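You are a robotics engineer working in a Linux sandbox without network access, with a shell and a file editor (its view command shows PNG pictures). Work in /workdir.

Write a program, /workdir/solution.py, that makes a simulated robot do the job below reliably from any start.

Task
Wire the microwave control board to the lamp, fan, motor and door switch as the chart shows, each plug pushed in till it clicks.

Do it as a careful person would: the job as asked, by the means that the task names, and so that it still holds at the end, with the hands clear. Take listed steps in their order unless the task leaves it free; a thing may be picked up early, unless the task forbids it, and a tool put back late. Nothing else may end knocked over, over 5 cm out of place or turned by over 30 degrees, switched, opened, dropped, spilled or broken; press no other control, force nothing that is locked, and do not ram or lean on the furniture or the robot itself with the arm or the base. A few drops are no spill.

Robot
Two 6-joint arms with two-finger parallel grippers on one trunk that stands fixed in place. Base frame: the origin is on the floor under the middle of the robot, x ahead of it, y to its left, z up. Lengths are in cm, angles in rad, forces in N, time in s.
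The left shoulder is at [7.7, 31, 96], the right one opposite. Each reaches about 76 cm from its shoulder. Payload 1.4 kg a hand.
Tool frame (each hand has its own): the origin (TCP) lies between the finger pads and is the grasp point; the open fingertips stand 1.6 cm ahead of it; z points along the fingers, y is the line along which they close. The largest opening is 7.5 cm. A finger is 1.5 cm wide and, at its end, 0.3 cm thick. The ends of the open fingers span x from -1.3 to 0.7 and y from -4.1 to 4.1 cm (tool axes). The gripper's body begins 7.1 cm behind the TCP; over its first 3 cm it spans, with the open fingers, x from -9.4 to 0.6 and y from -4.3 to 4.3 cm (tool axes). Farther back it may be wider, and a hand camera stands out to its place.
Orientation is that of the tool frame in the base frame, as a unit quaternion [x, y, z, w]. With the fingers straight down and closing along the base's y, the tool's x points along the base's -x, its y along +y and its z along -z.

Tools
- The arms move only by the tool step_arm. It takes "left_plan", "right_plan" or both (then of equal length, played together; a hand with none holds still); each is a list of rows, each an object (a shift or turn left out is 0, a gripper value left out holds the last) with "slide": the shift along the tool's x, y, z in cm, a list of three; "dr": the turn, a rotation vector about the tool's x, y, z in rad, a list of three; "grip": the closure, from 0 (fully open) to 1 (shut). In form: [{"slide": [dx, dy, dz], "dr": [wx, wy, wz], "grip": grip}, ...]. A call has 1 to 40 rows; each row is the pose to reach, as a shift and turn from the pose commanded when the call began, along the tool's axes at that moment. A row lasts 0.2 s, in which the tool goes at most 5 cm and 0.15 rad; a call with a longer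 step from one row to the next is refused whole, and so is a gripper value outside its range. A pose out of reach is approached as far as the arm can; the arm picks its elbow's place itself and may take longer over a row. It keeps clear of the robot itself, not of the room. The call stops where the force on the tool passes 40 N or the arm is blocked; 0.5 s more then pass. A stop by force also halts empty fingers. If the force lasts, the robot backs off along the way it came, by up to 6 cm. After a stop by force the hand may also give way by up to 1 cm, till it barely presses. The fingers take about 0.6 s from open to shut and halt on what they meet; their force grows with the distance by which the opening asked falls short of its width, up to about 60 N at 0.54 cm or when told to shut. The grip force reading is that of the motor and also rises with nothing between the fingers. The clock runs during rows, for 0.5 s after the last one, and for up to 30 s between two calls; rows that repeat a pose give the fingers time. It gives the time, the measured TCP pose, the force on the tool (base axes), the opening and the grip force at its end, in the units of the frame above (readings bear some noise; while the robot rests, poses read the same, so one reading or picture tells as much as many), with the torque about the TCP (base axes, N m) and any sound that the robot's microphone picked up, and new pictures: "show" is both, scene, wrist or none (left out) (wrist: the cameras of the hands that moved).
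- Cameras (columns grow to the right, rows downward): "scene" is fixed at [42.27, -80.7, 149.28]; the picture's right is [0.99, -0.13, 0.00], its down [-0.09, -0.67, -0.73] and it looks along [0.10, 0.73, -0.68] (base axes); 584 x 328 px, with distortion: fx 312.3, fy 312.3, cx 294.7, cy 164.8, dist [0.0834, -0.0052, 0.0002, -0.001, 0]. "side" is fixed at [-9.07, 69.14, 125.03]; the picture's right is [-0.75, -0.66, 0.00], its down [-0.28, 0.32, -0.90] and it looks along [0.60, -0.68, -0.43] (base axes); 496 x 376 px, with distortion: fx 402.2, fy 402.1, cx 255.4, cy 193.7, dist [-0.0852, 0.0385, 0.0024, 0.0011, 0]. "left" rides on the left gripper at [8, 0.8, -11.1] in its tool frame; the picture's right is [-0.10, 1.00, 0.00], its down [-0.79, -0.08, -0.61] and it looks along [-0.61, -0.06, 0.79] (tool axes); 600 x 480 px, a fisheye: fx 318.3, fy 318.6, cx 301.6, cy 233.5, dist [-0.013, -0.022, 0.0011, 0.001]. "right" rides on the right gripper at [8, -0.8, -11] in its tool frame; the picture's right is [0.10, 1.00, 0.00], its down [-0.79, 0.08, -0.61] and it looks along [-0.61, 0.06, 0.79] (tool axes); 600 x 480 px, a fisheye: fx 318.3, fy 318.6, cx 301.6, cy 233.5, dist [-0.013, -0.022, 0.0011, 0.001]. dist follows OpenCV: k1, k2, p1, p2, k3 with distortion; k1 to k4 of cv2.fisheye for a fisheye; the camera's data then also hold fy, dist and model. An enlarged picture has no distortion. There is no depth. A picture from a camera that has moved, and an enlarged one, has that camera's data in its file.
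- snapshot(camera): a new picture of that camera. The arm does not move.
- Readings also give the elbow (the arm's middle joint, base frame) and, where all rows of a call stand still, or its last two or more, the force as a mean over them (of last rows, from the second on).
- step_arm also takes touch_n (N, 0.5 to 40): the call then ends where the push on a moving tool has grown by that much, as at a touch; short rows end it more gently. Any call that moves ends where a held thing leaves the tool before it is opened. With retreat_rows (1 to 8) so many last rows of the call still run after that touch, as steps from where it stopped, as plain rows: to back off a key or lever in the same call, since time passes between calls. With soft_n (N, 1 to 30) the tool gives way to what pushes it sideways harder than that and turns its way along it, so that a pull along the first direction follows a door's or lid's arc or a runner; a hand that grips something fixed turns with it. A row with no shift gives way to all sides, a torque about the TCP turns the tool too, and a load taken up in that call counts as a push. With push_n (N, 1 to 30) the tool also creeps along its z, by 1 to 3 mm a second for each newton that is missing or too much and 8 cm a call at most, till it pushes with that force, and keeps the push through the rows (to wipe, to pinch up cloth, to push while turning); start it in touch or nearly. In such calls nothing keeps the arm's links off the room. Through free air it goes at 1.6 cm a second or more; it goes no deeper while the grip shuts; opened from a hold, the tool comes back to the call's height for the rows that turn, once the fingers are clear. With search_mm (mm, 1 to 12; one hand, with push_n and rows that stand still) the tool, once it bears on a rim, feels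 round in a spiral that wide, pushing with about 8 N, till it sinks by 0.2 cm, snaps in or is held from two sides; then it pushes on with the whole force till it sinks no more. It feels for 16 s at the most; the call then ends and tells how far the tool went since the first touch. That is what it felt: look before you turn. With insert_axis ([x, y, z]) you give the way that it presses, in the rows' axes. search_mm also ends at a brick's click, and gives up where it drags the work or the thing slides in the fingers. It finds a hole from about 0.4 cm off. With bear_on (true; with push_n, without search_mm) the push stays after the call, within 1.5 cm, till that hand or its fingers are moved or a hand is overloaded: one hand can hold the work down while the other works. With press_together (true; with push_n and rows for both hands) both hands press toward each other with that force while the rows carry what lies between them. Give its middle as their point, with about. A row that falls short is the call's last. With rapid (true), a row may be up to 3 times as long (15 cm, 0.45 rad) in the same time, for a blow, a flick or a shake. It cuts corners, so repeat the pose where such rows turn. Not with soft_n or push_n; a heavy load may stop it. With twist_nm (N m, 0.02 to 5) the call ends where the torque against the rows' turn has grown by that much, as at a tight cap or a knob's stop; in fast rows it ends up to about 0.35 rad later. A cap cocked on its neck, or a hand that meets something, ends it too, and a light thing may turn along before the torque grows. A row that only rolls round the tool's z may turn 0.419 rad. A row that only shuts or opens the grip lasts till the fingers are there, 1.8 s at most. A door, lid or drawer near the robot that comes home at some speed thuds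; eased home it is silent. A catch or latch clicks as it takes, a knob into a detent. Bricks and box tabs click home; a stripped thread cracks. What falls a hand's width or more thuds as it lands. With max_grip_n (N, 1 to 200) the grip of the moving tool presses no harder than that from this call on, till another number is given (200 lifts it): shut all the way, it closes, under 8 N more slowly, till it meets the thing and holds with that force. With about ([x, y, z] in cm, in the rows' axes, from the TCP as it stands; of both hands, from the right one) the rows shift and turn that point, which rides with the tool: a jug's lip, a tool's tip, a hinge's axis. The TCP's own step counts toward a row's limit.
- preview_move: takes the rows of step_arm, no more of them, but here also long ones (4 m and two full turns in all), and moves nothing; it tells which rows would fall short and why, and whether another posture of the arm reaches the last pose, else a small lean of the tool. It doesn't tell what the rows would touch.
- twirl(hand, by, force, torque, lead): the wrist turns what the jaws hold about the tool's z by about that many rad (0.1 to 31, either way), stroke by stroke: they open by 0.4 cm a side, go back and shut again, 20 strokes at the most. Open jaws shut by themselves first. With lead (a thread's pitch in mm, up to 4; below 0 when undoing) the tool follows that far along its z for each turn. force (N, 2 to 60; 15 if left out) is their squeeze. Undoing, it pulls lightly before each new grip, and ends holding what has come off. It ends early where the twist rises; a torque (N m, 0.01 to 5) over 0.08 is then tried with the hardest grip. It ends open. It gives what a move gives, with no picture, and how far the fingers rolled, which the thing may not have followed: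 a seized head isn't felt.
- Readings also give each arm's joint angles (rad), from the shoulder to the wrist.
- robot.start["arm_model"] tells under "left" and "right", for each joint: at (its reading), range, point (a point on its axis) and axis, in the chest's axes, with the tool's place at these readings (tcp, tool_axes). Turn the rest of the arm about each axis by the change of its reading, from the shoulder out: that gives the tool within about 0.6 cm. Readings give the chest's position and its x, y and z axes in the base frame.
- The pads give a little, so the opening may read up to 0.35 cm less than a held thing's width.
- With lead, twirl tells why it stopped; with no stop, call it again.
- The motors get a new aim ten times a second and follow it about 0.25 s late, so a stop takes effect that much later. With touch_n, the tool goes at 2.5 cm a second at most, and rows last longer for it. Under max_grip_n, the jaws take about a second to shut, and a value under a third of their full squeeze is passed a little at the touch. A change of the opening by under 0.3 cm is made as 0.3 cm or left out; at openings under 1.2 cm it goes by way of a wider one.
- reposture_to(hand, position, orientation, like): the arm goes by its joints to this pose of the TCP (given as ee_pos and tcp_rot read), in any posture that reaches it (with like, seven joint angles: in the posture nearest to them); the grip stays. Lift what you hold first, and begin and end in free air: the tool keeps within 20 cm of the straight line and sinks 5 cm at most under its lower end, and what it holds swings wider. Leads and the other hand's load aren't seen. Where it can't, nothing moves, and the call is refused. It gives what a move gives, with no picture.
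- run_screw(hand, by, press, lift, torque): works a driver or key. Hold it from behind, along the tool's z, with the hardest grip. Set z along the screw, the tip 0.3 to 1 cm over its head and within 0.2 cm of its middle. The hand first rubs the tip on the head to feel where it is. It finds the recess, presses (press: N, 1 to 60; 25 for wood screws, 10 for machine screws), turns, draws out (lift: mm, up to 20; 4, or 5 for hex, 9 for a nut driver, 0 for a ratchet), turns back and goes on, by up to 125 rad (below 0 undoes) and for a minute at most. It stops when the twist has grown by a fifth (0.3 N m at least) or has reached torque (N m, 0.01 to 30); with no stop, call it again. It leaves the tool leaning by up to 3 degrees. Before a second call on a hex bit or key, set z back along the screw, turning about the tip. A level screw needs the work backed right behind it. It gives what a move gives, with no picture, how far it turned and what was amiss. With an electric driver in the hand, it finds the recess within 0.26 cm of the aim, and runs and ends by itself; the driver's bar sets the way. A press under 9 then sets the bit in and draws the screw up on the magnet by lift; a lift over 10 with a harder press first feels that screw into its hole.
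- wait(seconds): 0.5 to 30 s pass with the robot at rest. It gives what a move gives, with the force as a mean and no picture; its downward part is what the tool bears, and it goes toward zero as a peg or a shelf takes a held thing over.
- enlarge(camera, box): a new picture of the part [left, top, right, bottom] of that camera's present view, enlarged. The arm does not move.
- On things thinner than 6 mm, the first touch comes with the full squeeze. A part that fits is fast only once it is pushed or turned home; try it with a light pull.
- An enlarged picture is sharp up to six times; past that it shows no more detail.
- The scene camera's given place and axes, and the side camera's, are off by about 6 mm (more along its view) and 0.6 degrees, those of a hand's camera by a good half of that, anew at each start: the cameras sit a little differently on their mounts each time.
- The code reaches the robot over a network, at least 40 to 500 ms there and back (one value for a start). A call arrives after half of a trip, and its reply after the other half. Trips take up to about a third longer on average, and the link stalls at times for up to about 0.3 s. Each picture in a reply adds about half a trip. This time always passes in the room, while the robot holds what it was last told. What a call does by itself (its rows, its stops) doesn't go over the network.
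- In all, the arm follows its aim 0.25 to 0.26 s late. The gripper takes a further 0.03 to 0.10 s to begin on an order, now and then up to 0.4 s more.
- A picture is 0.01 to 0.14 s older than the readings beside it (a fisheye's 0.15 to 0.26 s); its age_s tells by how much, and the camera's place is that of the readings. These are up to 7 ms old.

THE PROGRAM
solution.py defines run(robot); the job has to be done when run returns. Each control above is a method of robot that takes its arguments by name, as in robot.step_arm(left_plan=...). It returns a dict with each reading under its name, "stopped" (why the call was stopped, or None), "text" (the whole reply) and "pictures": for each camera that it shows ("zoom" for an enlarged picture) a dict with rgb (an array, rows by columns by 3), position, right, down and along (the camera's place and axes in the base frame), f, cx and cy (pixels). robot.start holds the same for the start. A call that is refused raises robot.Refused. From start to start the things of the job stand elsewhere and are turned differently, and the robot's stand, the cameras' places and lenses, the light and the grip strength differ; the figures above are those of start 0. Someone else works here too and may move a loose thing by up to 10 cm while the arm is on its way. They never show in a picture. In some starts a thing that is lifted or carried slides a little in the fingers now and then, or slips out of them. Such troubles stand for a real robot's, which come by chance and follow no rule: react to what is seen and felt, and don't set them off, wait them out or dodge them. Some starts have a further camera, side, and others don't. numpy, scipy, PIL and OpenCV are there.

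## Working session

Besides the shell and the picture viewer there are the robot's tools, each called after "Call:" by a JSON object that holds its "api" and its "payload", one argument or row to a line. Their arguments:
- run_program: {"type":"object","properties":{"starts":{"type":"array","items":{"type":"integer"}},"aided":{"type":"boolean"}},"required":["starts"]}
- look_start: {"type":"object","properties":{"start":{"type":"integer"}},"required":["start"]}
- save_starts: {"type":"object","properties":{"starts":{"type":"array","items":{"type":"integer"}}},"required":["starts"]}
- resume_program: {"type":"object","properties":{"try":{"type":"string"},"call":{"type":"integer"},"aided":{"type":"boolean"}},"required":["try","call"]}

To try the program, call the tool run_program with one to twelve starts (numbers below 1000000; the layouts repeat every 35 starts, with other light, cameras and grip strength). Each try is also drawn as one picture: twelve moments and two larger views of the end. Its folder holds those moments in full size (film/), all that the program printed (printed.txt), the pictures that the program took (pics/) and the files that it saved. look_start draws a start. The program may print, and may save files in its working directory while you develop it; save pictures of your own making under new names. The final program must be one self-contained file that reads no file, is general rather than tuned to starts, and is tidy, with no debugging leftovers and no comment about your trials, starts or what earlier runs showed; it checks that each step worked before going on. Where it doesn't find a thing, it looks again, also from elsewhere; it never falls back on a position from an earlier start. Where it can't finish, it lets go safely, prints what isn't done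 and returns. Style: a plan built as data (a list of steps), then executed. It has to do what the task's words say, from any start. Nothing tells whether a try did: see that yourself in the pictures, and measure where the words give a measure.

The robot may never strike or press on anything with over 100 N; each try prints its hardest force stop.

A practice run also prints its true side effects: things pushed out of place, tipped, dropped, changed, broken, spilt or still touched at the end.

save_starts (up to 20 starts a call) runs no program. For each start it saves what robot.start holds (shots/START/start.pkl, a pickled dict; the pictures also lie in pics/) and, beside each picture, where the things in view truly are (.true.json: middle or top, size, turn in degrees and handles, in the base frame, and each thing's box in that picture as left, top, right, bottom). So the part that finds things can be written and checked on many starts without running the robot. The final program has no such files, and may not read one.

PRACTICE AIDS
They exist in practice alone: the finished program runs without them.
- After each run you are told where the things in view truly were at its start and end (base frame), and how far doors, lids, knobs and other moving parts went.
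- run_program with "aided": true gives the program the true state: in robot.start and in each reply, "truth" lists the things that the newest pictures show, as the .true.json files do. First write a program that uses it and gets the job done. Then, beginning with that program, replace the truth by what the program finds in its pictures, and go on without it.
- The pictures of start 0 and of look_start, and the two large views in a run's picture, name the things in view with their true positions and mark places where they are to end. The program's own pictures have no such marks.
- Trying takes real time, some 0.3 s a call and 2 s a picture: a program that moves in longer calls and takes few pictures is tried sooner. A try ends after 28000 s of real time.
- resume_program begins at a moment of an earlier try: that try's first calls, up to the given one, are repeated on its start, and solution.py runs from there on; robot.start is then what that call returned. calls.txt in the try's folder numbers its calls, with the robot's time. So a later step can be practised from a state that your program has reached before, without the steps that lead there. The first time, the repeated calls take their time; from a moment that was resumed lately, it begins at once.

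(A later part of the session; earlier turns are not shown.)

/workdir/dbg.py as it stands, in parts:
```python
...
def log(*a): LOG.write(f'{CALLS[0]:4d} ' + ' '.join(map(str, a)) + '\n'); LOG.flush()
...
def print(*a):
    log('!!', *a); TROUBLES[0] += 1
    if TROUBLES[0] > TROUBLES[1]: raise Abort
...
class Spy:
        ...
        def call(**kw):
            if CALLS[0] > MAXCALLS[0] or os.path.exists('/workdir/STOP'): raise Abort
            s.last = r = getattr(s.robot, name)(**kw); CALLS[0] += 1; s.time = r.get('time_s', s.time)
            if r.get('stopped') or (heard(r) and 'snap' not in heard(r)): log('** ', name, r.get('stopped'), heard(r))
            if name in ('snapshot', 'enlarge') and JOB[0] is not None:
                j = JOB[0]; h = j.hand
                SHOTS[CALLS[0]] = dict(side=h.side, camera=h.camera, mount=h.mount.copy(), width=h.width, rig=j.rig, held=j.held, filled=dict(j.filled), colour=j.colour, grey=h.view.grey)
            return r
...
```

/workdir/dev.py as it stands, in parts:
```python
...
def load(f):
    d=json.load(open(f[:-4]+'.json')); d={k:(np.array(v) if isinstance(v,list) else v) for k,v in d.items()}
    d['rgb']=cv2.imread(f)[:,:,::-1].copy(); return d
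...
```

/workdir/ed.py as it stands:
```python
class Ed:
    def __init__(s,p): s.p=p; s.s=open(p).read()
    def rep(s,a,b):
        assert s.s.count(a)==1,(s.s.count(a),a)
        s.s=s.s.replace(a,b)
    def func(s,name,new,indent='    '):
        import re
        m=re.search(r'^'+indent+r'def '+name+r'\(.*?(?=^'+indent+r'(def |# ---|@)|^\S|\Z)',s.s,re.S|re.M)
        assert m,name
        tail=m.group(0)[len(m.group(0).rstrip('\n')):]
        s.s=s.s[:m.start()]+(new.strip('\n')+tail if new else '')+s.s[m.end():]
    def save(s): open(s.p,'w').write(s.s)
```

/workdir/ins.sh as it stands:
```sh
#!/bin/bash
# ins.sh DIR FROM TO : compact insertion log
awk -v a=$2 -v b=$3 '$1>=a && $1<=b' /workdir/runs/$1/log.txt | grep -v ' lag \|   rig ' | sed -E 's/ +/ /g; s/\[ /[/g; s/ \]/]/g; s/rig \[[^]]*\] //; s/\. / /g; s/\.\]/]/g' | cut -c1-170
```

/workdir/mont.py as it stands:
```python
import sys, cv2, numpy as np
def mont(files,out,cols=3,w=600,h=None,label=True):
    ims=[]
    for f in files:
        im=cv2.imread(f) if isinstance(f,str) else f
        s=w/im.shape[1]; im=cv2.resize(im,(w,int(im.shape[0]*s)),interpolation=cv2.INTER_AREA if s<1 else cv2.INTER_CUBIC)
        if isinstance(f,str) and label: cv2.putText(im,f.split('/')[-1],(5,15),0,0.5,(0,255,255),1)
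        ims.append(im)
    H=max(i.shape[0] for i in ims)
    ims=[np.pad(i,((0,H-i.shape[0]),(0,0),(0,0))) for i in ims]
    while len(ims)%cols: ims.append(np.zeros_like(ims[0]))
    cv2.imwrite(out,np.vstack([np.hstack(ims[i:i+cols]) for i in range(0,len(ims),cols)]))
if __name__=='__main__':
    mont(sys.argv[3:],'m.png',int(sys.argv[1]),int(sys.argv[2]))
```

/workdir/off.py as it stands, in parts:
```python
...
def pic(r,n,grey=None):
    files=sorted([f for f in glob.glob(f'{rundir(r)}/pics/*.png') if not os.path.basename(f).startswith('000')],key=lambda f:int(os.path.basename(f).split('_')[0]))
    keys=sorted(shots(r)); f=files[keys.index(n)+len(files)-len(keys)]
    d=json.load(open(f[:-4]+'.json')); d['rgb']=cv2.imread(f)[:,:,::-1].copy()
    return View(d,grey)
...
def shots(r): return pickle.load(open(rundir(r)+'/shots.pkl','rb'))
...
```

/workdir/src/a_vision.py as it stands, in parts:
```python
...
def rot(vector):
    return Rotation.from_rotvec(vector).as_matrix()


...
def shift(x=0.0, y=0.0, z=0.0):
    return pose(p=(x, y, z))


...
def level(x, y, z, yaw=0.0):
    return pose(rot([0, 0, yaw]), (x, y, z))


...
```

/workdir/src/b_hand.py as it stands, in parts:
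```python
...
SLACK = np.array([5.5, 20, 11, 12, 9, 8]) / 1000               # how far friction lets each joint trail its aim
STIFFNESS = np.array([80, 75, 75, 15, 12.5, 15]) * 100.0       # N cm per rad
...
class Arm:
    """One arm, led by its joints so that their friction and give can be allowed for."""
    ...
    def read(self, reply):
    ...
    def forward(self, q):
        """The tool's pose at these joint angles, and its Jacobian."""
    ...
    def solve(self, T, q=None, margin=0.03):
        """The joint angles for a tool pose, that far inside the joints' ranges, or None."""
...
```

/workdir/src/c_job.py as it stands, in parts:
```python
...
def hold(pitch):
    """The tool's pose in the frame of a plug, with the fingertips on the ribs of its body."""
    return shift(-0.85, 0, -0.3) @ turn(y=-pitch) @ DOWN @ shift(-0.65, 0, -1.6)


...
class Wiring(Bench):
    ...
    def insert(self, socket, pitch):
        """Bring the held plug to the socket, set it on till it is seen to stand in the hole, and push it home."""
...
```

Call:
{"api": "run_program", "payload": {
  "starts": [0,7,11,13,16,19,25,28,5,3],
  "aided": true
}}

```text
start 0: the program ran to its end; ended at 485 s after 373 calls; force stops 0; side effects: none; picture: runs/023_start0/film.png
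truly, at the start (base frame, cm): yellow harness lead middle [43.0, 30.6, 74.2]; yellow harness plug middle [53.7, 29.7, 74.6], turned -108.0 degrees; yellow harness plug middle [52.2, 25.2, 74.6], turned -108.0 degrees; blue harness lead middle [48.6, 43.8, 74.2]; blue harness plug middle [59.3, 43.0, 74.6], turned -108.0 degrees; blue harness plug middle [57.8, 38.4, 74.6], turned -108.0 degrees; red harness lead middle [58.8, -46.8, 74.2]; red harness plug middle [67.5, -40.5, 74.6], turned -67.0 degrees; red harness plug middle [69.4, -44.9, 74.6], turned -67.0 degrees; green harness lead middle [46.0, -31.3, 74.2]; green harness plug middle [56.8, -30.5, 74.6], turned -99.0 degrees; green harness plug middle [56.0, -35.3, 74.6], turned -99.0 degrees
truly, at the end (base frame, cm): yellow harness lead middle [39.4, 9.3, 76.2]; yellow harness plug middle [45.8, -0.7, 77.6], turned -99.0 degrees; yellow harness plug middle [48.2, 17.7, 77.6], turned -96.0 degrees; blue harness lead middle [37.4, 5.2, 76.4]; blue harness plug middle [45.3, -4.4, 77.6], turned -99.0 degrees; blue harness plug middle [47.3, 10.3, 77.6], turned -97.0 degrees; red harness lead middle [36.2, -6.4, 76.4]; red harness plug middle [43.8, -15.5, 77.6], turned -98.0 degrees; red harness plug middle [46.3, 3.1, 77.6], turned -97.0 degrees; green harness lead middle [35.8, -13.7, 76.0]; green harness plug middle [42.8, -22.9, 77.6], turned -99.0 degrees; green harness plug middle [44.8, -8.2, 77.6], turned -97.0 degrees
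in 8 calls 373 troubles 0

start 7: the program ran to its end; ended at 422 s after 313 calls; force stops 0; side effects: none; picture: runs/023_start7/film.png
truly, at the start (base frame, cm): yellow harness lead middle [58.2, 18.9, 74.2]; yellow harness plug middle [67.4, 24.5, 74.6], turned -72.0 degrees; yellow harness plug middle [68.9, 19.9, 74.6], turned -72.0 degrees; blue harness lead middle [58.8, 40.8, 74.2]; blue harness plug middle [67.7, 46.9, 74.6], turned -68.0 degrees; blue harness plug middle [69.5, 42.5, 74.6], turned -68.0 degrees; red harness lead middle [60.5, -40.1, 74.2]; red harness plug middle [71.0, -37.9, 74.6], turned -91.0 degrees; red harness plug middle [70.9, -42.7, 74.6], turned -91.0 degrees; green harness lead middle [45.7, -32.3, 74.2]; green harness plug middle [55.1, -27.0, 74.6], turned -73.0 degrees; green harness plug middle [56.5, -31.6, 74.6], turned -73.0 degrees; test rig middle [51.6, 3.4, 77.7], turned -85.0 degrees
truly, at the end (base frame, cm): yellow harness lead middle [55.6, 20.4, 74.3]; yellow harness plug middle [46.9, 30.1, 74.8], turned 64.0 degrees; yellow harness plug middle [68.9, 19.9, 74.6], turned -72.0 degrees; blue harness lead middle [58.8, 40.8, 74.2]; blue harness plug middle [67.7, 46.9, 74.6], turned -68.0 degrees; blue harness plug middle [69.5, 42.5, 74.6], turned -68.0 degrees; red harness lead middle [37.5, -1.7, 76.2]; red harness plug middle [46.2, -10.1, 77.6], turned -85.0 degrees; red harness plug middle [44.4, 8.4, 77.7], turned -83.0 degrees; green harness lead middle [37.9, -11.1, 75.7]; green harness plug middle [47.0, -17.6, 77.6], turned -85.0 degrees; green harness plug middle [45.5, -2.9, 77.6], turned -83.0 degrees; test rig middle [51.5, 3.4, 77.7], turned -84.0 degrees
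aborted
in 4 calls 313 troubles 6

start 11: the program ran to its end; ended at 376 s after 298 calls; force stops 0; side effects: none; picture: runs/023_start11/film.png
truly, at the start (base frame, cm): yellow harness lead middle [46.3, 32.1, 74.2]; yellow harness plug middle [56.6, 35.1, 74.6], turned -87.0 degrees; yellow harness plug middle [56.9, 30.3, 74.6], turned -87.0 degrees; blue harness lead middle [63.6, 41.8, 74.2]; blue harness plug middle [73.8, 45.3, 74.6], turned -84.0 degrees; blue harness plug middle [74.3, 40.5, 74.6], turned -84.0 degrees; red harness lead middle [54.4, -38.2, 74.2]; red harness plug middle [65.0, -36.8, 74.6], turned -96.0 degrees; red harness plug middle [64.6, -41.6, 74.6], turned -96.0 degrees; green harness lead middle [42.4, -24.5, 74.2]; green harness plug middle [53.0, -26.3, 74.6], turned -112.0 degrees; green harness plug middle [51.2, -30.8, 74.6], turned -113.0 degrees; test rig middle [52.8, 1.0, 77.6], turned -99.0 degrees
truly, at the end (base frame, cm): yellow harness lead middle [38.1, 18.0, 75.1]; yellow harness plug middle [40.1, 6.1, 74.7], turned -150.0 degrees; yellow harness plug middle [49.5, 22.2, 77.6], turned -98.0 degrees; blue harness lead middle [63.6, 41.8, 74.2]; blue harness plug middle [73.8, 45.3, 74.6], turned -84.0 degrees; blue harness plug middle [74.3, 40.5, 74.6], turned -84.0 degrees; red harness lead middle [37.8, -0.6, 76.5]; red harness plug middle [44.5, -10.9, 77.6], turned -99.0 degrees; red harness plug middle [47.3, 7.5, 77.6], turned -98.0 degrees; green harness lead middle [36.3, -9.7, 75.8]; green harness plug middle [43.4, -18.4, 77.6], turned -99.0 degrees; green harness plug middle [45.6, -3.7, 77.6], turned -98.0 degrees; test rig middle [52.9, 0.9, 77.6], turned -98.0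 degrees; wiring chart middle [80.4, 7.3, 87.3], turned -91.0 degrees
aborted
in 5 calls 298 troubles 6

start 13: the program ran to its end; ended at 438 s after 361 calls; force stops 2, the hardest at 40 N; side effects: none; picture: runs/023_start13/film.png
truly, at the start (base frame, cm): yellow harness lead middle [65.2, 38.1, 74.2]; yellow harness plug middle [75.9, 37.3, 74.6], turned -107.0 degrees; yellow harness plug middle [74.5, 32.7, 74.6], turned -107.0 degrees; blue harness lead middle [53.0, 47.3, 74.2]; blue harness plug middle [62.6, 52.1, 74.6], turned -77.0 degrees; blue harness plug middle [63.7, 47.4, 74.6], turned -77.0 degrees; red harness lead middle [59.4, -23.7, 74.2]; red harness plug middle [69.1, -28.4, 74.6], turned -129.0 degrees; red harness plug middle [66.1, -32.1, 74.6], turned -129.0 degrees; green harness lead middle [50.8, -18.7, 74.3]; green harness plug middle [62.0, -19.3, 74.6], turned -106.0 degrees; green harness plug middle [59.8, -23.7, 74.7], turned -100.0 degrees
truly, at the end (base frame, cm): yellow harness lead middle [65.2, 38.1, 74.2]; yellow harness plug middle [75.9, 37.3, 74.6], turned -107.0 degrees; yellow harness plug middle [74.5, 32.7, 74.6], turned -107.0 degrees; blue harness lead middle [53.0, 47.3, 74.2]; blue harness plug middle [62.6, 52.1, 74.6], turned -77.0 degrees; blue harness plug middle [63.7, 47.4, 74.6], turned -77.0 degrees; red harness lead middle [59.6, -23.9, 74.2]; red harness plug middle [69.1, -28.4, 74.6], turned -129.0 degrees; red harness plug middle [66.6, -32.3, 74.6], turned -128.0 degrees; green harness lead middle [37.8, -6.8, 75.6]; green harness plug middle [45.6, 3.5, 77.6], turned -96.0 degrees; green harness plug middle [32.3, -21.5, 74.8], turned -54.0 degrees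; wiring chart middle [76.8, 6.2, 87.3], turned -97.0 degrees; test rig middle [52.6, 8.6, 77.6], turned -95.0 degrees
aborted
in 2 calls 361 troubles 6

start 16: the program ran to its end; ended at 558 s after 385 calls; force stops 0; side effects: none; picture: runs/023_start16/film.png
truly, at the start (base frame, cm): yellow harness lead middle [52.3, 24.6, 74.2]; yellow harness plug middle [63.0, 23.1, 74.6], turned -111.0 degrees; yellow harness plug middle [61.2, 18.6, 74.6], turned -111.0 degrees; blue harness lead middle [52.0, 34.6, 74.2]; blue harness plug middle [62.7, 35.7, 74.6], turned -97.0 degrees; blue harness plug middle [62.1, 31.0, 74.6], turned -97.0 degrees; red harness lead middle [42.6, -42.8, 74.2]; red harness plug middle [52.9, -46.0, 74.6], turned -120.0 degrees; red harness plug middle [50.5, -50.1, 74.6], turned -120.0 degrees; green harness lead middle [47.8, -44.3, 75.0]; green harness plug middle [56.9, -39.1, 74.6], turned -73.0 degrees; green harness plug middle [58.3, -43.6, 74.6], turned -73.0 degrees
truly, at the end (base frame, cm): yellow harness lead middle [37.2, -1.3, 76.0]; yellow harness plug middle [46.2, -8.3, 77.6], turned -81.0 degrees; yellow harness plug middle [41.9, 9.7, 77.6], turned -75.0 degrees; blue harness lead middle [39.0, -5.4, 75.6]; blue harness plug middle [51.0, -10.0, 77.2], turned -97.0 degrees; blue harness plug middle [43.7, 2.4, 77.6], turned -76.0 degrees; red harness lead middle [42.6, -42.8, 74.2]; red harness plug middle [52.9, -46.0, 74.6], turned -120.0 degrees; red harness plug middle [50.5, -50.1, 74.6], turned -120.0 degrees; green harness lead middle [47.8, -44.3, 75.0]; green harness plug middle [56.9, -39.1, 74.6], turned -73.0 degrees; green harness plug middle [58.3, -43.6, 74.6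], turned -73.0 degrees
aborted
in 3 calls 385 troubles 6

start 19: the program ran to its end; ended at 531 s after 403 calls; force stops 0; side effects: none; picture: runs/023_start19/film.png
truly, at the start (base frame, cm): yellow harness lead middle [41.1, 34.7, 74.2]; yellow harness plug middle [51.6, 32.4, 74.6], turned -115.0 degrees; yellow harness plug middle [49.5, 28.0, 74.6], turned -116.0 degrees; blue harness lead middle [61.5, 32.0, 74.2]; blue harness plug middle [71.7, 35.5, 74.6], turned -84.0 degrees; blue harness plug middle [72.2, 30.7, 74.6], turned -84.0 degrees; red harness lead middle [41.6, -31.4, 74.2]; red harness plug middle [52.3, -32.8, 74.6], turned -110.0 degrees; red harness plug middle [50.6, -37.3, 74.6], turned -111.0 degrees; green harness lead middle [50.0, -28.1, 74.2]; green harness plug middle [59.9, -26.2, 74.6], turned -81.0 degrees; green harness plug middle [60.7, -30.9, 74.6], turned -81.0 degrees; test rig middle [54.3, 0.8, 77.6], turned -102.0 degrees
truly, at the end (base frame, cm): yellow harness lead middle [42.8, 14.7, 76.3]; yellow harness plug middle [48.4, 4.1, 77.6], turned -103.0 degrees; yellow harness plug middle [52.4, 22.3, 77.6], turned -102.0 degrees; blue harness lead middle [40.4, 10.6, 76.5]; blue harness plug middle [47.5, 0.4, 77.6], turned -103.0 degrees; blue harness plug middle [50.8, 14.9, 77.6], turned -102.0 degrees; red harness lead middle [38.3, -0.7, 76.2]; red harness plug middle [45.1, -10.5, 77.6], turned -103.0 degrees; red harness plug middle [49.2, 7.8, 77.6], turned -101.0 degrees; green harness lead middle [37.5, -8.1, 76.0]; green harness plug middle [43.5, -17.8, 77.6], turned -104.0 degrees; green harness plug middle [46.7, -3.4, 77.6], turned -101.0 degrees
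in 8 calls 403 troubles 0

start 25: the program ran to its end; ended at 526 s after 332 calls; force stops 0; side effects: none; picture: runs/023_start25/film.png
truly, at the start (base frame, cm): yellow harness lead middle [40.5, 29.2, 74.2]; yellow harness plug middle [49.6, 34.9, 74.6], turned -70.0 degrees; yellow harness plug middle [51.2, 30.4, 74.6], turned -71.0 degrees; blue harness lead middle [58.6, 25.0, 74.2]; blue harness plug middle [66.8, 31.8, 74.6], turned -63.0 degrees; blue harness plug middle [69.0, 27.5, 74.6], turned -63.0 degrees; red harness lead middle [59.3, -32.3, 74.2]; red harness plug middle [69.2, -27.2, 74.6], turned -89.0 degrees; red harness plug middle [69.3, -32.0, 74.6], turned -89.0 degrees; green harness lead middle [43.6, -30.2, 74.2]; green harness plug middle [53.6, -26.2, 74.6], turned -81.0 degrees; green harness plug middle [54.3, -31.0, 74.6], turned -82.0 degrees; test rig middle [53.7, 3.0, 77.7], turned -82.0 degrees
truly, at the end (base frame, cm): yellow harness lead middle [40.5, 29.2, 74.2]; yellow harness plug middle [49.6, 34.9, 74.6], turned -70.0 degrees; yellow harness plug middle [51.2, 30.4, 74.6], turned -71.0 degrees; blue harness lead middle [58.6, 25.0, 74.2]; blue harness plug middle [66.8, 31.8, 74.6], turned -63.0 degrees; blue harness plug middle [69.0, 27.5, 74.6], turned -63.0 degrees; red harness lead middle [41.7, -12.0, 76.8]; red harness plug middle [50.6, -7.3, 77.4], turned 172.0 degrees; red harness plug middle [49.1, -10.8, 77.6], turned 98.0 degrees; green harness lead middle [40.7, -12.0, 75.0]; green harness plug middle [49.6, -20.2, 74.6], turned -105.0 degrees; green harness plug middle [48.1, -3.6, 77.7], turned -82.0 degrees
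aborted
in 3 calls 332 troubles 6

start 28: the program ran to its end; ended at 583 s after 503 calls; force stops 0; side effects: none; picture: runs/023_start28/film.png
truly, at the start (base frame, cm): yellow harness lead middle [34.4, 43.9, 74.2]; yellow harness plug middle [45.2, 44.3, 74.6], turned -101.0 degrees; yellow harness plug middle [44.2, 39.5, 74.6], turned -101.0 degrees; blue harness lead middle [56.1, 44.0, 74.2]; blue harness plug middle [62.6, 52.6, 74.6], turned -51.0 degrees; blue harness plug middle [65.7, 48.9, 74.6], turned -51.0 degrees; red harness lead middle [36.7, -23.4, 74.2]; red harness plug middle [46.7, -27.3, 74.6], turned -124.0 degrees; red harness plug middle [44.0, -31.3, 74.6], turned -124.0 degrees; green harness lead middle [37.3, -13.9, 74.2]; green harness plug middle [47.2, -18.0, 74.6], turned -125.0 degrees; green harness plug middle [44.4, -21.9, 74.6], turned -125.0 degrees; test rig middle [56.4, 13.1, 77.6], turned -83.0 degrees
truly, at the end (base frame, cm): yellow harness lead middle [41.8, 22.6, 75.8]; yellow harness plug middle [49.8, 14.3, 77.6], turned -84.0 degrees; yellow harness plug middle [47.6, 32.7, 77.6], turned -83.0 degrees; blue harness lead middle [45.2, 21.0, 77.4]; blue harness plug middle [48.5, 25.3, 77.6], turned -83.0 degrees; blue harness plug middle [50.2, 10.5, 77.6], turned 97.0 degrees; red harness lead middle [42.3, 7.7, 76.5]; red harness plug middle [51.5, -0.5, 77.6], turned -84.0 degrees; red harness plug middle [49.3, 18.0, 77.6], turned -83.0 degrees; green harness lead middle [43.1, -1.7, 75.8]; green harness plug middle [52.3, -8.0, 77.6], turned -85.0 degrees; green harness plug middle [50.6, 6.7, 77.6], turned -81.0 degrees
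in 8 calls 503 troubles 2

start 5: the program ran to its end; ended at 1134 s after 728 calls; force stops 0; side effects: none; picture: runs/023_start5/film.png
truly, at the start (base frame, cm): yellow harness lead middle [45.0, 40.9, 74.2]; yellow harness plug middle [55.8, 40.7, 74.6], turned -104.0 degrees; yellow harness plug middle [54.6, 36.0, 74.6], turned -104.0 degrees; blue harness lead middle [65.1, 42.9, 74.2]; blue harness plug middle [75.1, 47.1, 74.6], turned -80.0 degrees; blue harness plug middle [75.9, 42.3, 74.6], turned -80.0 degrees; red harness lead middle [61.4, -31.6, 74.2]; red harness plug middle [72.0, -33.5, 74.6], turned -113.0 degrees; red harness plug middle [70.1, -37.9, 74.6], turned -113.0 degrees; green harness lead middle [50.3, -18.8, 74.2]; green harness plug middle [61.1, -19.7, 74.6], turned -108.0 degrees; green harness plug middle [59.6, -24.3, 74.6], turned -108.0 degrees
truly, at the end (base frame, cm): yellow harness lead middle [43.8, 19.3, 76.4]; yellow harness plug middle [52.0, 10.4, 77.6], turned -88.0 degrees; yellow harness plug middle [51.6, 29.0, 77.6], turned -88.0 degrees; blue harness lead middle [42.9, 15.4, 76.9]; blue harness plug middle [52.1, 6.6, 77.6], turned -89.0 degrees; blue harness plug middle [51.8, 21.5, 77.6], turned -88.0 degrees; red harness lead middle [47.4, 6.2, 76.7]; red harness plug middle [51.9, 14.3, 77.6], turned -89.0 degrees; red harness plug middle [52.3, -4.4, 77.6], turned -90.0 degrees; green harness lead middle [44.0, -4.5, 75.8]; green harness plug middle [52.5, -11.9, 77.6], turned -90.0 degrees; green harness plug middle [52.2, 2.8, 77.6], turned -88.0 degrees; test rig middle [58.6, 8.7, 77.6], turned -89.0 degrees; wiring chart middle [77.3, 14.5, 87.3], turned -87.0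 degrees
aborted
in 8 calls 728 troubles 6

start 3: the program ran to its end; ended at 429 s after 345 calls; force stops 2, the hardest at 43 N; side effects: hn red lead b is still touched; hn red lead is still touched; picture: runs/023_start3/film.png
truly, at the start (base frame, cm): yellow harness lead middle [49.2, 40.0, 74.2]; yellow harness plug middle [59.7, 37.3, 74.6], turned -117.0 degrees; yellow harness plug middle [57.5, 33.1, 74.6], turned -117.0 degrees; blue harness lead middle [55.0, 35.5, 74.4]; blue harness plug middle [65.2, 36.9, 74.6], turned -93.0 degrees; blue harness plug middle [65.0, 32.1, 74.6], turned -93.0 degrees; red harness lead middle [33.5, -26.2, 74.2]; red harness plug middle [43.9, -23.6, 74.6], turned -89.0 degrees; red harness plug middle [44.0, -28.4, 74.6], turned -89.0 degrees; green harness lead middle [44.5, -27.3, 74.3]; green harness plug middle [55.5, -28.7, 74.6], turned -122.0 degrees; green harness plug middle [52.9, -32.8, 74.6], turned -122.0 degrees; test rig middle [51.6, 3.7, 77.6], turned -89.0 degrees
truly, at the end (base frame, cm): yellow harness lead middle [49.2, 40.0, 74.2]; yellow harness plug middle [59.7, 37.3, 74.6], turned -117.0 degrees; yellow harness plug middle [57.6, 33.3, 74.6], turned -115.0 degrees; blue harness lead middle [55.1, 35.5, 74.4]; blue harness plug middle [65.2, 36.9, 74.6], turned -93.0 degrees; blue harness plug middle [65.0, 32.1, 74.6], turned -96.0 degrees; red harness lead middle [30.1, 38.0, 85.5]; red harness plug middle [38.3, 29.0, 74.7], turned 64.0 degrees; red harness plug middle [29.4, 51.4, 95.2], turned -8.0 degrees; green harness lead middle [36.1, -5.4, 74.4]; green harness plug middle [38.9, -19.4, 74.7], turned 81.0 degrees; green harness plug middle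 [38.7, 11.7, 74.6], turned -172.0 degrees; test rig middle [48.0, 10.7, 77.8], turned -106.0 degrees; wiring chart middle [72.3, -0.7, 87.3], turned -89.0 degrees
aborted
in 2 calls 345 troubles 6
```

```bash
cd /workdir
cat > lg.sh <<'E'
#!/bin/bash
# lg.sh RUN : short log (one line per connect with events)
for d in /workdir/runs/$1*; do echo "## $(basename $d): pecks $(grep -c ' peck' $d/log.txt) pulses $(grep -c ' pulse' $d/log.txt) snaps $(grep ' pulse.*snap' $d/log.txt | awk '{printf $3" "}')"
grep '====\|!!\|\*\*\| take \| drag\|pinched\|END\|no rig\|Error\|  lay\|empty' $d/log.txt | sed -E "s/'colour': //;s/'socket': //;s/, 'side'.*//;s/connect \{//;s/ +/ /g;s/\[ /[/g;s/ \]/]/g;s/\. / /g;s/\.\]/]/g;s/'//g; s/(take [a-zN]+ [a-zA-Z]+) \[([-0-9]+)[.0-9]* ([-0-9]+)[.0-9]* ([-0-9]+)[.0-9]*\] \[([-0-9]+)[.0-9]* ([-0-9]+)[.0-9]*\]/\1(\2,\3,\4;\5,\6)/;s/take //;s/ plug:/:/;s/END.*\} /END /" | cut -c1-110 | awk '/====/{if(l!~/====[^|]*$/ && l!~/====[^|]*\| *[0-9]+ insert[^|]*$/)print l; l=$0; next}{l=l" |"$0}END{print l}' | sed 's/==== //'; done
E
./lg.sh 023
```

```text
## 023_start0: pecks 8 pulses 11 snaps 25 25 28 25 28 25 28 25 

 368 yellow, 0 | 373 END 484 cpu 24 13:53:15
## 023_start11: pecks 5 pulses 7 snaps 28 25 28 25 25 

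 235 yellow, 3 | 238 insert left(57,35,1;-0,-0) 0.44 | 252 no rig 0.35 0.42 | 252 !! yellow: the rig is out of sight | 259 insert left(41,6,-57;3,-0) 0.44 | 262 !! yellow: the plug isnt where it was | 268 insert left(41,6,-57;3,-1) 0.52 | 271 !! yellow: the plug isnt where it was | 277 move left(41,6,-57;2,-0) 0.44 | 280 !! yellow: the plug isnt where it was | 286 insert left(41,6,-57;3,-1) 0.6 | 289 !! yellow: the plug isnt where it was | 295 move left(41,6,-57;4,2) 0.52 | 298 !! yellow: the plug isnt where it was | 298 END 376 cpu 24 13:47:34
## 023_start13: pecks 2 pulses 4 snaps 28 28 
 | 5 no rig 0.0 0.3
 67 green, 5 | 70 insert right(62,-20,-17;0,1) 0.44 | 87 ** step_arm None heard: pop, thud
 115 red, 6 | 119 insert right(66,-33,-39;0,1) 0.44 | 122 ** step_arm stopped in row 1 (right hand): the force on the tool passed its limit at 40 N (the readings a | 129 ** step_arm stopped in row 1 (right hand): the force on the tool passed its limit at 40 N (the readings a | 156 !! red: the fingers didnt close on the plug | 163 insert right(69,-29,-38;0,1) 0.68 | 185 !! red: the plug isnt where it was | 192 insert right(67,-33,-38;0,1) 0.52 | 229 !! red: the fingers didnt close on the plug | 236 insert right(69,-29,-38;0,1) 0.68 | 273 !! red: the fingers didnt close on the plug | 280 insert right(67,-33,-38;0,1) 0.6 | 317 !! red: the fingers didnt close on the plug | 324 move right(67,-33,-38;0,1) 0.52 | 361 !! red: the fingers didnt close on the plug | 361 END 438 cpu 23 13:45:43
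## 023_start16: pecks 9 pulses 3 snaps 25 25 25 

 152 blue, 4 | 155 insert left(47,24,45;0,-1) 0.68 | 244 !! blue: the left arm cant reach there | 252 socket 4 empty 0.0 TRUE [4.98 1.11 -0.36] | 279 !! blue: no loose plug is in sight | 305 !! blue: no loose plug is in sight | 332 !! blue: no loose plug is in sight | 358 !! blue: no loose plug is in sight | 385 !! blue: no loose plug is in sight | 385 END 558 cpu 33 13:52:55
## 023_start19: pecks 8 pulses 10 snaps 25 25 25 25 25 28 28 25 

 252 blue, 1 | 256 drag None(73,31,6;0,0) None | 257 drag left [67.48 30.37 5.1] 0.6 to [60.91 28 -12.1] 5.9 | 267 pinched 0.1 [-0.44 -0.29 -0.17 0.3 -0.8 -0.1] [-6.06 0.31 3.68] | 268 dragged 0.07 [0.53 -0.01 0.27 0.4 1 -0.1] [4.45 -0.25 -1.99] | 276 insert left(59,28,-10;0,0) 0.44
 398 green, 7 | 403 END 530 cpu 28 13:53:30
## 023_start25: pecks 6 pulses 8 snaps 25 28 34 

 96 red, 6 | 100 drag None(51,-24,-90;-11,-10) None | 101 drag right [47.54 -14.08 -38.9] 0.3 to [52.05 -26 7.2] 11.1 | 109 pinched 0.0 [-0.59 -0.68 -0.4 1.7 -1.3 -0.5] [-2.07 -2.16 10.19] | 110 ** step_arm None heard: pop | 110 dragged 0.0 [-0.03 0.01 0.23 -0.1 0.4 -0.2] [3.42 0.86 -1.81] | 118 insert right(51,-29,-26;-0,0) 0.44
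 177 red, 2 | 202 !! red: no loose plug is in sight | 228 !! red: no loose plug is in sight | 254 !! red: no loose plug is in sight | 280 !! red: no loose plug is in sight | 306 !! red: no loose plug is in sight | 332 !! red: no loose plug is in sight | 332 END 526 cpu 68 13:51:31
## 023_start28: pecks 11 pulses 17 snaps 31 25 28 31 25 28 28 28 

 164 red, 2 | 167 move right(44,-31,-76;2,-0) 0.44 | 175 lay [38 -14 5.8] [0 0 0.1 0 0 0] | 189 insert left(38,-14,-30;0,-4) 0.44
 323 blue, 1 | 327 insert left(62,52,40;-0,0) 0.6 | 335 !! blue: the plug isnt where it was | 347 insert left(66,48,39;-0,1) 0.68 | 379 !! blue: the plug isnt where it was | 386 insert left(62,52,40;0,0) 0.68
 499 green, 7 | 503 END 583 cpu 28 13:56:07
## 023_start3: pecks 8 pulses 5 snaps 25 31 

 15 red, 6 | 20 insert right(44,-23,1;-0,0) 0.44 | 33 ** step_arm stopped in row 1 (right hand): the force on the tool passed its limit at 40 N (the readings ar | 33 !! red: the fingers didnt close on the plug | 40 insert right(44,-28,1;-0,0) 0.44
 99 red, 2 | 102 insert right(44,-9,15;0,0) 0.6 | 134 ** step_arm None heard: pop | 135 no rig 0.19 0.19 | 135 !! red: the rig is out of sight | 144 insert left(34,4,21;-0,-0) 0.52
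 222 green, 7 | 223 ** step_arm None heard: pop | 226 insert right(48,-18,-19;0,-0) 0.44 | 313 no rig 0.29 0.29 | 313 !! green: the rig is out of sight | 314 ** step_arm stopped in row 11 (right hand): the force on the tool passed its limit at 43 N (the readings  | 314 !! while putting the plug down: the right arm was stopped: stopped in row 11 (right hand): the force on t | 320 socket 7 empty 0.0 TRUE [6.87 -10.94 -2.86] | 322 no rig 0.36 0.4 | 323 insert right(39,-21,-8;-1,-1) 0.44 | 331 !! green: the plug isnt where it was | 336 no rig 0.34 0.38 | 337 insert right(39,-21,-8;-2,-1) 0.52 | 345 !! green: the plug isnt where it was | 345 END 429 cpu 28 13:55:15
## 023_start5: pecks 9 pulses 13 snaps 31 28 28 25 25 25 25 28 

 180 red, 2 | 183 move right(66,-28,-39;0,0) 0.6 | 216 lay [48 14 -0.3] [0 0 0.1 0 -0 0] | 226 move left(50,12,31;88,0) 0.44 | 239 lay [48 16 -0.1] [0 0 0.63 55 0 0] | 256 move left(48,16,30;88,0) 0.44 | 270 lay [46 16 -0.3] [0 -0 0.63 -55 0 -0] | 282 move left(46,16,19;71,-1) 0.52 | 296 lay [46 16 -0.3] [0 0 0.63 55 0 0] | 313 move left(46,16,30;80,1) 0.44 | 322 lay [48 16 -0.4] [0 -0 0.63 -55 0 -0] | 334 move left(48,16,14;82,1) 0.52 | 346 lay [46 16 -0.5] [0 0 0.63 55 0 0] | 363 drag None(45,16,26;82,0) None | 365 drag left [41.9 12.34 -82.8] 0.3 to [46.88 16 -0.3] 5.9 | 372 pinched 0.14 [0.03 -0.09 -0.39 -0 0.1 -0.4] [-1.63 2.05 10.35] | 373 dragged 0.13 [0.02 -0.09 0.15 0.6 0.3 0.1] [3.85 -1.2 -2.11] | 383 move left(40,20,86;90,-0) 0.44 | 392 lay [46 16 -0.3] [0 0 0.63 55 0 0] | 409 move left(46,17,14;83,-0) 0.6 | 426 lay [48 16 -0.4] [0 0 0.63 -55 0 0] | 438 drag None(49,16,3;75,-3) None | 440 drag left [44.34 12.68 64.4] 0.3 to [47.1 16 -0.4] 6.1 | 447 pinched 0.2 [-0.15 0.01 -0.58 0.1 0.2 0.3] [-4.9 2.96 7.73] | 448 dragged 0.18 [0 0.02 0.12 0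 0 0.1] [3.59 -1.05 -1.33] | 458 insert left(45,17,42;-0,0) 0.44
 574 blue, 1 | 577 drag None(76,42,9;-0,0) None | 578 drag left [66.56 40.47 10.4] 0.68 to [60.9 36 1.2] 9.9 | 588 pinched 0.0 [0.29 -0 0.3 0.1 -0.2 -0] [-1.54 -0.96 2.53] | 589 dragged 0.0 [0.35 0 0.09 -0.1 0.5 0] [3.92 -0.04 -1.69] | 596 drag None(76,41,6;-0,0) None | 597 drag left [66.53 40.49 10.9] 0.68 to [60.95 36 0.9] 9.9 | 606 pinched 0.07 [0.23 0.01 0.41 0.1 -0.5 -0.1] [-2.68 -1.03 2.15] | 607 dragged 0.0 [0.34 -0.02 0.15 -0.3 0.6 0.1] [3.88 -0.2 -1.78] | 615 insert left(60,36,9;-0,1) 0.44
 717 red, 6 | 719 no rig 0.14 0.19 | 725 !! red: the left arm cant reach there
 728 green, 7 | 728 !! green: the left arm cant reach there | 728 !! green: the left arm cant reach there | 728 !! green: the left arm cant reach there | 728 !! green: the left arm cant reach there | 728 !! green: the left arm cant reach there | 728 END 1133 cpu 69 14:09:49
## 023_start7: pecks 5 pulses 7 snaps 28 25 28 25 

 212 yellow, 0 | 216 drag None(68,24,17;-0,0) None | 217 drag left [63.68 22.78 -19.7] 0.52 to [57.57 32 2.6] 4.6 | 230 pinched 0.14 [-0.42 0.56 -0.34 -0.6 -0.8 -0.4] [-3.21 0.74 4.7] | 231 dragged 0.14 [-0.87 -1.63 0.49 3.2 -2.2 -0.2] [5.59 -2.44 -2.88] | 238 drag None(58,30,7;2,0) None | 239 drag left [55.11 29.22 -89] 0.6 to [56.91 32 2.9] 3.9 | 246 pinched 0.0 [0.2 0.45 0.06 -0.7 0.1 -0] [2.95 2.51 6.38] | 247 dragged 0.0 [-0.47 -2.69 0.65 5.4 -1.6 0.1] [7.28 -4.81 -5.27] | 254 drag None(53,32,95;-1,-1) None | 255 !! yellow: the lead is out of reach | 258 drag None(53,32,95;-1,-1) None | 259 drag left [53.54 29.68 -75] 0.6 to [51.98 32 2.7] 3.0 | 264 !! yellow: the lead isnt where it was | 270 drag None(53,32,95;-1,-1) None | 271 drag left [53.73 29.26 -65.4] 0.68 to [52.41 32 2.6] 3.4 | 280 !! yellow: the lead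 isnt where it was | 286 drag None(53,32,95;-1,-1) None | 287 drag left [53.65 29.5 -73.3] 0.6 to [52.18 32 2.7] 3.2 | 294 pinched 0.0 [0.08 0.38 0.06 -1 -0.2 0.1] [0.09 1.66 5.99] | 295 dragged 0.0 [-1.46 -2.71 0.45 5.4 -3.3 0.3] [8.21 -3.84 -5.72] | 302 drag None(47,30,154;-0,-1) None | 303 !! yellow: the lead is out of reach | 307 drag None(69,19,17;0,0) None | 308 !! yellow: the lead is out of reach | 312 drag None(47,30,154;-0,-1) None | 313 !! yellow: the lead is out of reach | 313 END 419 cpu 26 13:49:41
```

```bash
cd /workdir && cat > pv.py <<'E'
# pv.py RUNDIR COLS W call... : montage of the program's pictures nearest (at or before) these calls; fN = film frame N; dN = debug jpg
exec(open('off.py').read())
from mont import mont
r='/workdir/runs/'+sys.argv[1]; keys=sorted(shots(r)); ims=[]
for a in sys.argv[4:]:
    if a[0]=='f': im=cv2.imread(sorted(glob.glob(r+'/film/*.png'))[int(a[1:])])
    elif a[0]=='d': im=cv2.imread(sorted(glob.glob(f'{r}/d{int(a[1:]):03d}_*.jpg'))[-1])
    else:
        a=max(k for k in keys if k<=int(a)); im=pic(r,a).rgb[:,:,::-1].copy()
    cv2.putText(im,str(a),(5,22),0,0.8,(0,255,255),2); ims.append(im)
mont(ims,'m.png',int(sys.argv[2]),int(sys.argv[3]))
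E
python3 pv.py 023_start7 4 400 214 215 217 232 236 238 252 300
```

```text
(no output)
```

View /workdir/m.png

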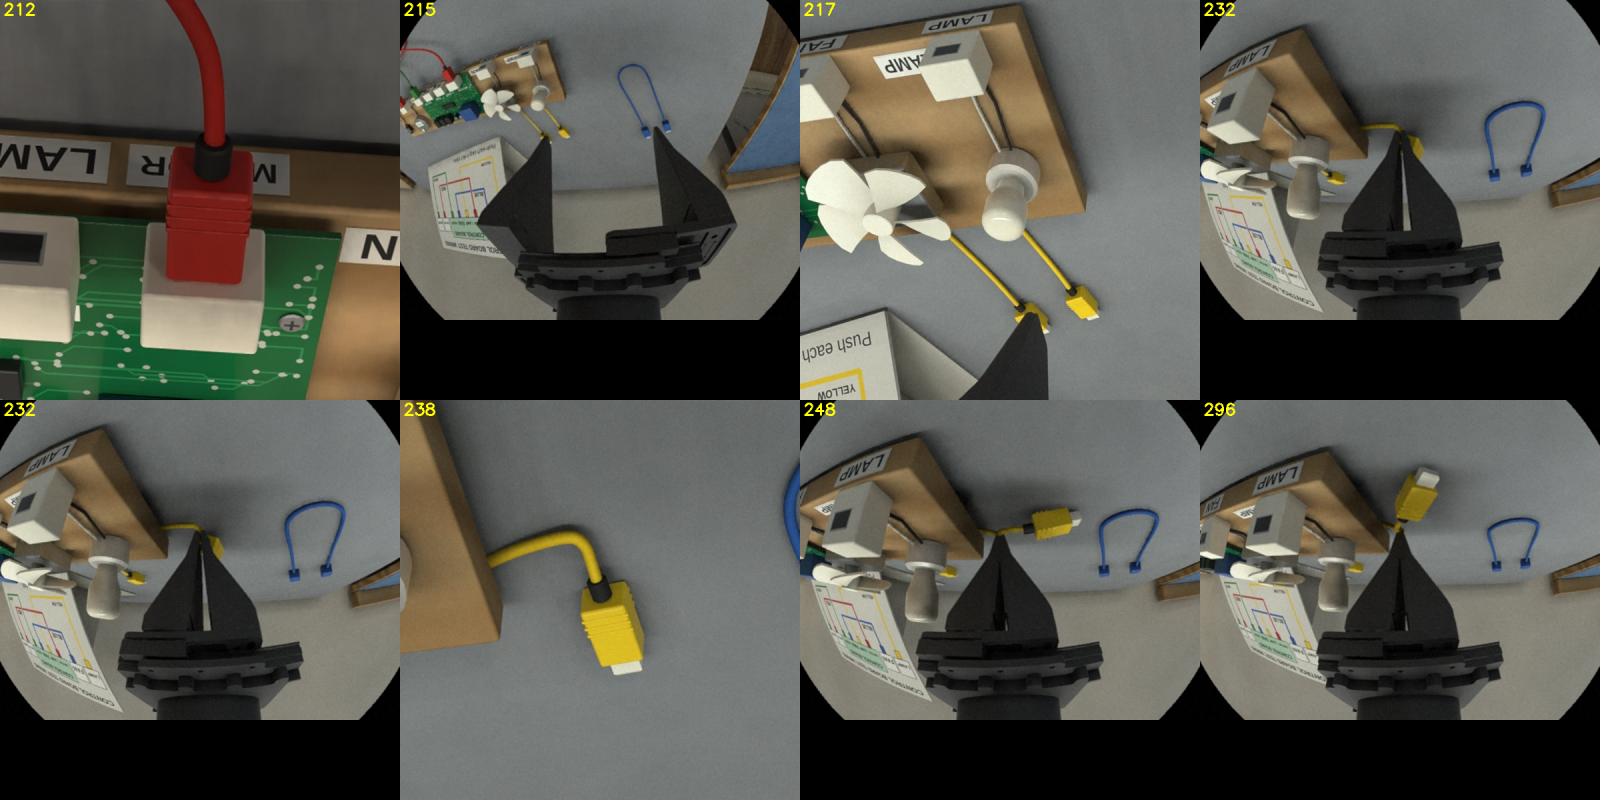

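```bash
cd /workdir && ./ins.sh 023_start13 0 16; ./ins.sh 023_start13 67 157 | cut -c1-130; python3 pv.py 023_start13 4 400 7 18 69 83 89 118 121 140
```

```text
 3 right mount [8.12 -0.84 -11.07] [8.42 -0.76 -10.72]
 5 no rig 0.0 0.3
 13 left mount [8.12 0.71 -11.1] [8.06 0.82 -10.84]
 67 socket 7 0.86 -0.02 painted 1.0 merit 0.72 0.78 TRUE [0.83 -0 0.14]
 67 ==== connect {'colour': 'green', 'socket': 5, 'side': 'right'} 86 cpu 10 13:36:27
 70 spot [62.52 -20.14 74.66] 0.96 [62.76 -20.2 74.68 0.6 1.1 -17.1]
 70 take insert right [62.78 -20.19 -17.1] [0.4 1.2] 0.44
 73 down 4 [62.48 -18.99 -17.6] [0.6 1] miss [-0.71 1.02 -4.29 -0.1 0.2 -0.5] 0.87 0
 76 down 1.2 [62.35 -18.98 -18] [0.2 1.1] miss [0.02 0.07 -1.18 0 -0.4 -0.4] 0.98 1
 83 down 0 [62.45 -19 -17.8] [0.3 0.4] miss [0.23 0.05 0.1 0.9 0.2 0.1] 0.99 4
 84 gripped 1.39
 86 held [0.18 0.03 0.05 -0 0.2 -0] 1.39 0.97/0.99
 87 ** step_arm None heard: pop, thud
 89 nose None [-1.88 -2.82 2.75 -1.5 -1.5 1.6] -1.88 0.75 0.97/0.97 held [0.18 0.06 0.2] TRUE [-1.97 -2.84 2.84]
 93 nose None [-1.04 -0.3 0.02 -0.3 0.3 -0.1] -1.04 0.72 1.00/1.00 held [0.17 0.06 0.2] TRUE [-1.1 -0.16 0.24]
 101 nose None [-0.51 0.17 0.02 0.2 -0.9 0.1] -0.51 0.83 0.97/0.99 held [0.16 0.06 0.2] TRUE [-0.63 0.19 0.14]
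 104 peck [0 0] 2 [-0.23 -0.02 -0.02]
 106 nose 0 [-0 0.13 0.23 0.3 -0.5 0.6] 0.22 0.88 0.95/0.93 held [0.15 0.07 0.1] TRUE [-0.03 0.24 0.24]
 107 pulse 25 [-0.2 0.3 -0.3] [0.25 -0.24 0.03 -0.3 0 -0.6]
 108 nose 2 [0.12 -0.11 -0 -0.1 0.2 -0.1] 0.31 0.86 1.00/1.00 held [0.15 0.06 0.2] TRUE [0.09 -0.05 0.04]
 109 pulse 28 [-0.1 0.2 -0.2] heard: snap [0.81 0.05 0.04 0.4 -0.2 -0.7]
 115 socket 5 0.82 0.01 painted 1.0 merit 0.66 0.8 TRUE [0.79 0.01 0.04]
 115 ==== connect {'colour': 'red', 'socket': 6, 'side': 'right'} 146 cpu 15 13:39:10
 118 spot [66.17 -32.94 74.66] 0.96 [66.47 -33.1 74.64 0.7 1.4 -39.3]
 119 spot [69.2 -29.26 74.66] 0.95 [69.51 -29.45 74.7 1.1 1.6 -38.8]
 119 take insert right [66.45 -33.1 -39.3] [0.2 1.6] 0.44
 122 ** step_arm stopped in row 1 (right hand): the force on the tool passed its limit at 40 N (the readings are from after the st
 127 down 4 [67.76 -32.56 -37.3] [0.3 1.2] miss [0.59 1.08 -3.75 -0.9 0.7 2.3] 0.99 4
 129 ** step_arm stopped in row 1 (right hand): the force on the tool passed its limit at 40 N (the readings are from after the st
 134 down 1.2 [68.05 -32.66 -40] [0.7 0.8] miss [-0.28 -0.41 -1.48 -2.9 3.6 -3.1] 0.95 4
 141 down 0 [68.37 -32.93 -39.6] [0.6 0.8] miss [-1.72 -1.29 -2.52 -5 7.6 0.6] 1.0 4
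 148 down 0 [68.8 -32.74 -39.1] [1.2 0.4] miss [-2.77 -1.71 -5.22 -6.9 9.7 0.5] 0.99 4
 155 down 0 [68.14 -32.79 -39.3] [0.8 1.5] miss [-3.26 -2.25 -5.86 -6.8 9.7 0] 1.0 4
 156 gripped 0.0
 156 !! red plug: the fingers didn't close on the plug
```

View /workdir/m.png

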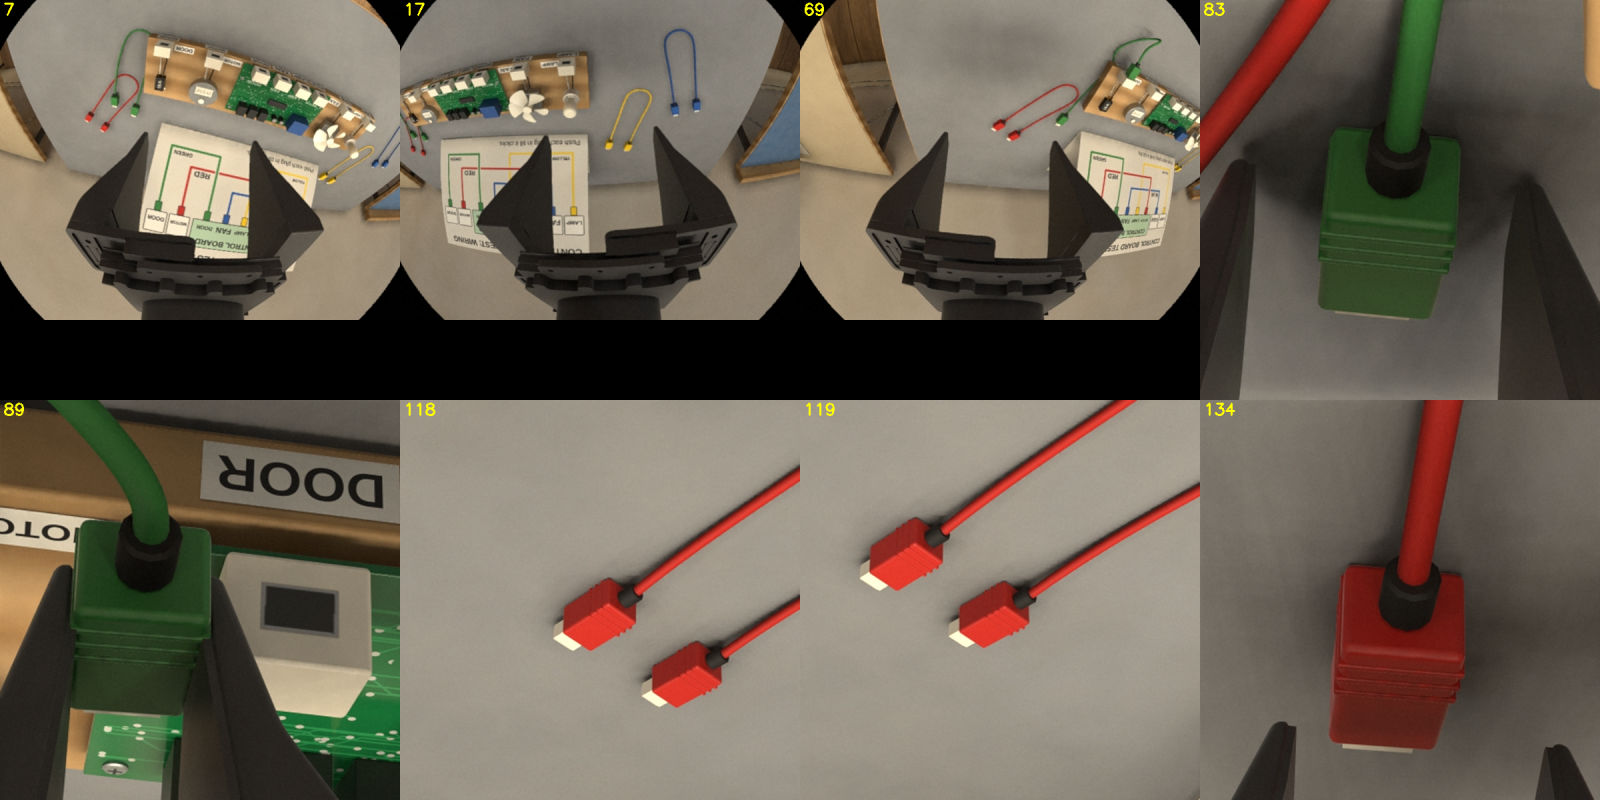

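```bash
cd /workdir && python3 - <<'E'
exec(open('off.py').read())
st=pickle.load(open('shots/13/start.pkl','rb'))
class R: start=st
a=Arm(R,'right')
print(a.points, a.zero)
for x in (62,64,65,66,67,68):
  for up in (0,9):
    q=a.solve(shift(z=up)@level(x,-33,74.65,np.radians(-39))@hold(0.44))
    if q is not None:
        J=a.forward(q)[1]; F=np.linalg.inv(J.T)@np.diag(SLACK*STIFFNESS); print(x,up,q,np.abs(F[:3]).sum(1))
    else: print(x,up,None)
for q2 in (0.1,0.2,0.3,0.4,0.5,0.6,0.7,0.8,0.9,1.0):
    q=np.array([0,1.0,q2,0.8,1.57,0]); T,J=a.forward(q)
    # wrist distance
    R_,t=np.eye(3),np.zeros(3)
    for k,(axis,point,Ri) in enumerate(zip(a.axes,a.points,rot(a.axes*(q-a.zero)[:,None]))):
        P=R_@point+t
        if k==1: S=P
        if k==3: W=P
        R_,t=R_@Ri,t+R_@(point-Ri@point)
    F=np.linalg.inv(J.T)@np.diag(SLACK*STIFFNESS)
    print(q2,round(norm(W-S),2),norm(np.abs(F[:3]).sum(1)).round(0))
E
sed -n 120,124p runs/023_start13/calls.txt | cut -c1-600; python3 pv.py 023_start13 3 520 f3 f4 f5
```

```text
[[  6.   -30.    91.92]
 [  7.79 -30.88  96.01]
 [ 10.23 -32.09 122.27]
 [ 32.82 -43.26 123.33]
 [ 36.25 -44.96 115.87]
 [ 32.64 -43.23 112.41]] [-0.46  0.1   1.67  1.39  1.58 -0.45]
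62 0 [-0.01  1.15  0.94  0.7   1.84  0.62] [18.72  1.67  3.62]
62 9 [-0.01  1.06  0.74  0.98  1.84  0.62] [25.56  1.91  4.1 ]
64 0 [-0.01  1.29  0.67  0.84  1.84  0.62] [30.43  1.91  3.58]
64 9 None
65 0 [-0.01  1.42  0.4   0.97  1.84  0.62] [80.17  3.11  3.94]
65 9 None
66 0 None
66 9 None
67 0 None
67 9 None
68 0 None
68 9 None
0.1 51.5 91.0
0.2 51.61 317.0
0.3 51.6 214.0
0.4 51.46 80.0
0.5 51.19 49.0
0.6 50.79 36.0
0.7 50.27 28.0
0.8 49.62 23.0
0.9 48.84 20.0
1.0 47.95 18.0
120 156.2 s step_arm
121 158.4 s step_arm
122 159.1 s step_arm
123 159.9 s step_arm
124 160.8 s step_arm
```

```bash
cd /workdir && ls runs/023_start13/film | tr '\n' ' '; python3 - <<'E'
exec(open('off.py').read())
from mont import mont
r='/workdir/runs/023_start13'
ims=[]
for n,box in ((7,(120,20,330,200)),(66,(130,0,470,290)),(69,(340,20,560,200)),(86,None),(88,(100,0,500,330)),(114,(100,0,500,330))):
    n=max(k for k in shots(r) if k<=n); im=pic(r,n).rgb[:,:,::-1].copy()
    if box: im=im[box[1]:box[3],box[0]:box[2]].copy()
    cv2.putText(im,str(n),(5,18),0,0.6,(0,255,255),2); ims.append(im)
mont(ims,'m.png',3,500)
E
```

```text
00_0s.png 01_30s.png 02_52s.png 03_74s.png 04_97s.png 05_123s.png 06_146s.png 07_186s.png 08_233s.png 09_289s.png 10_361s.png 11_438s.png 
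```

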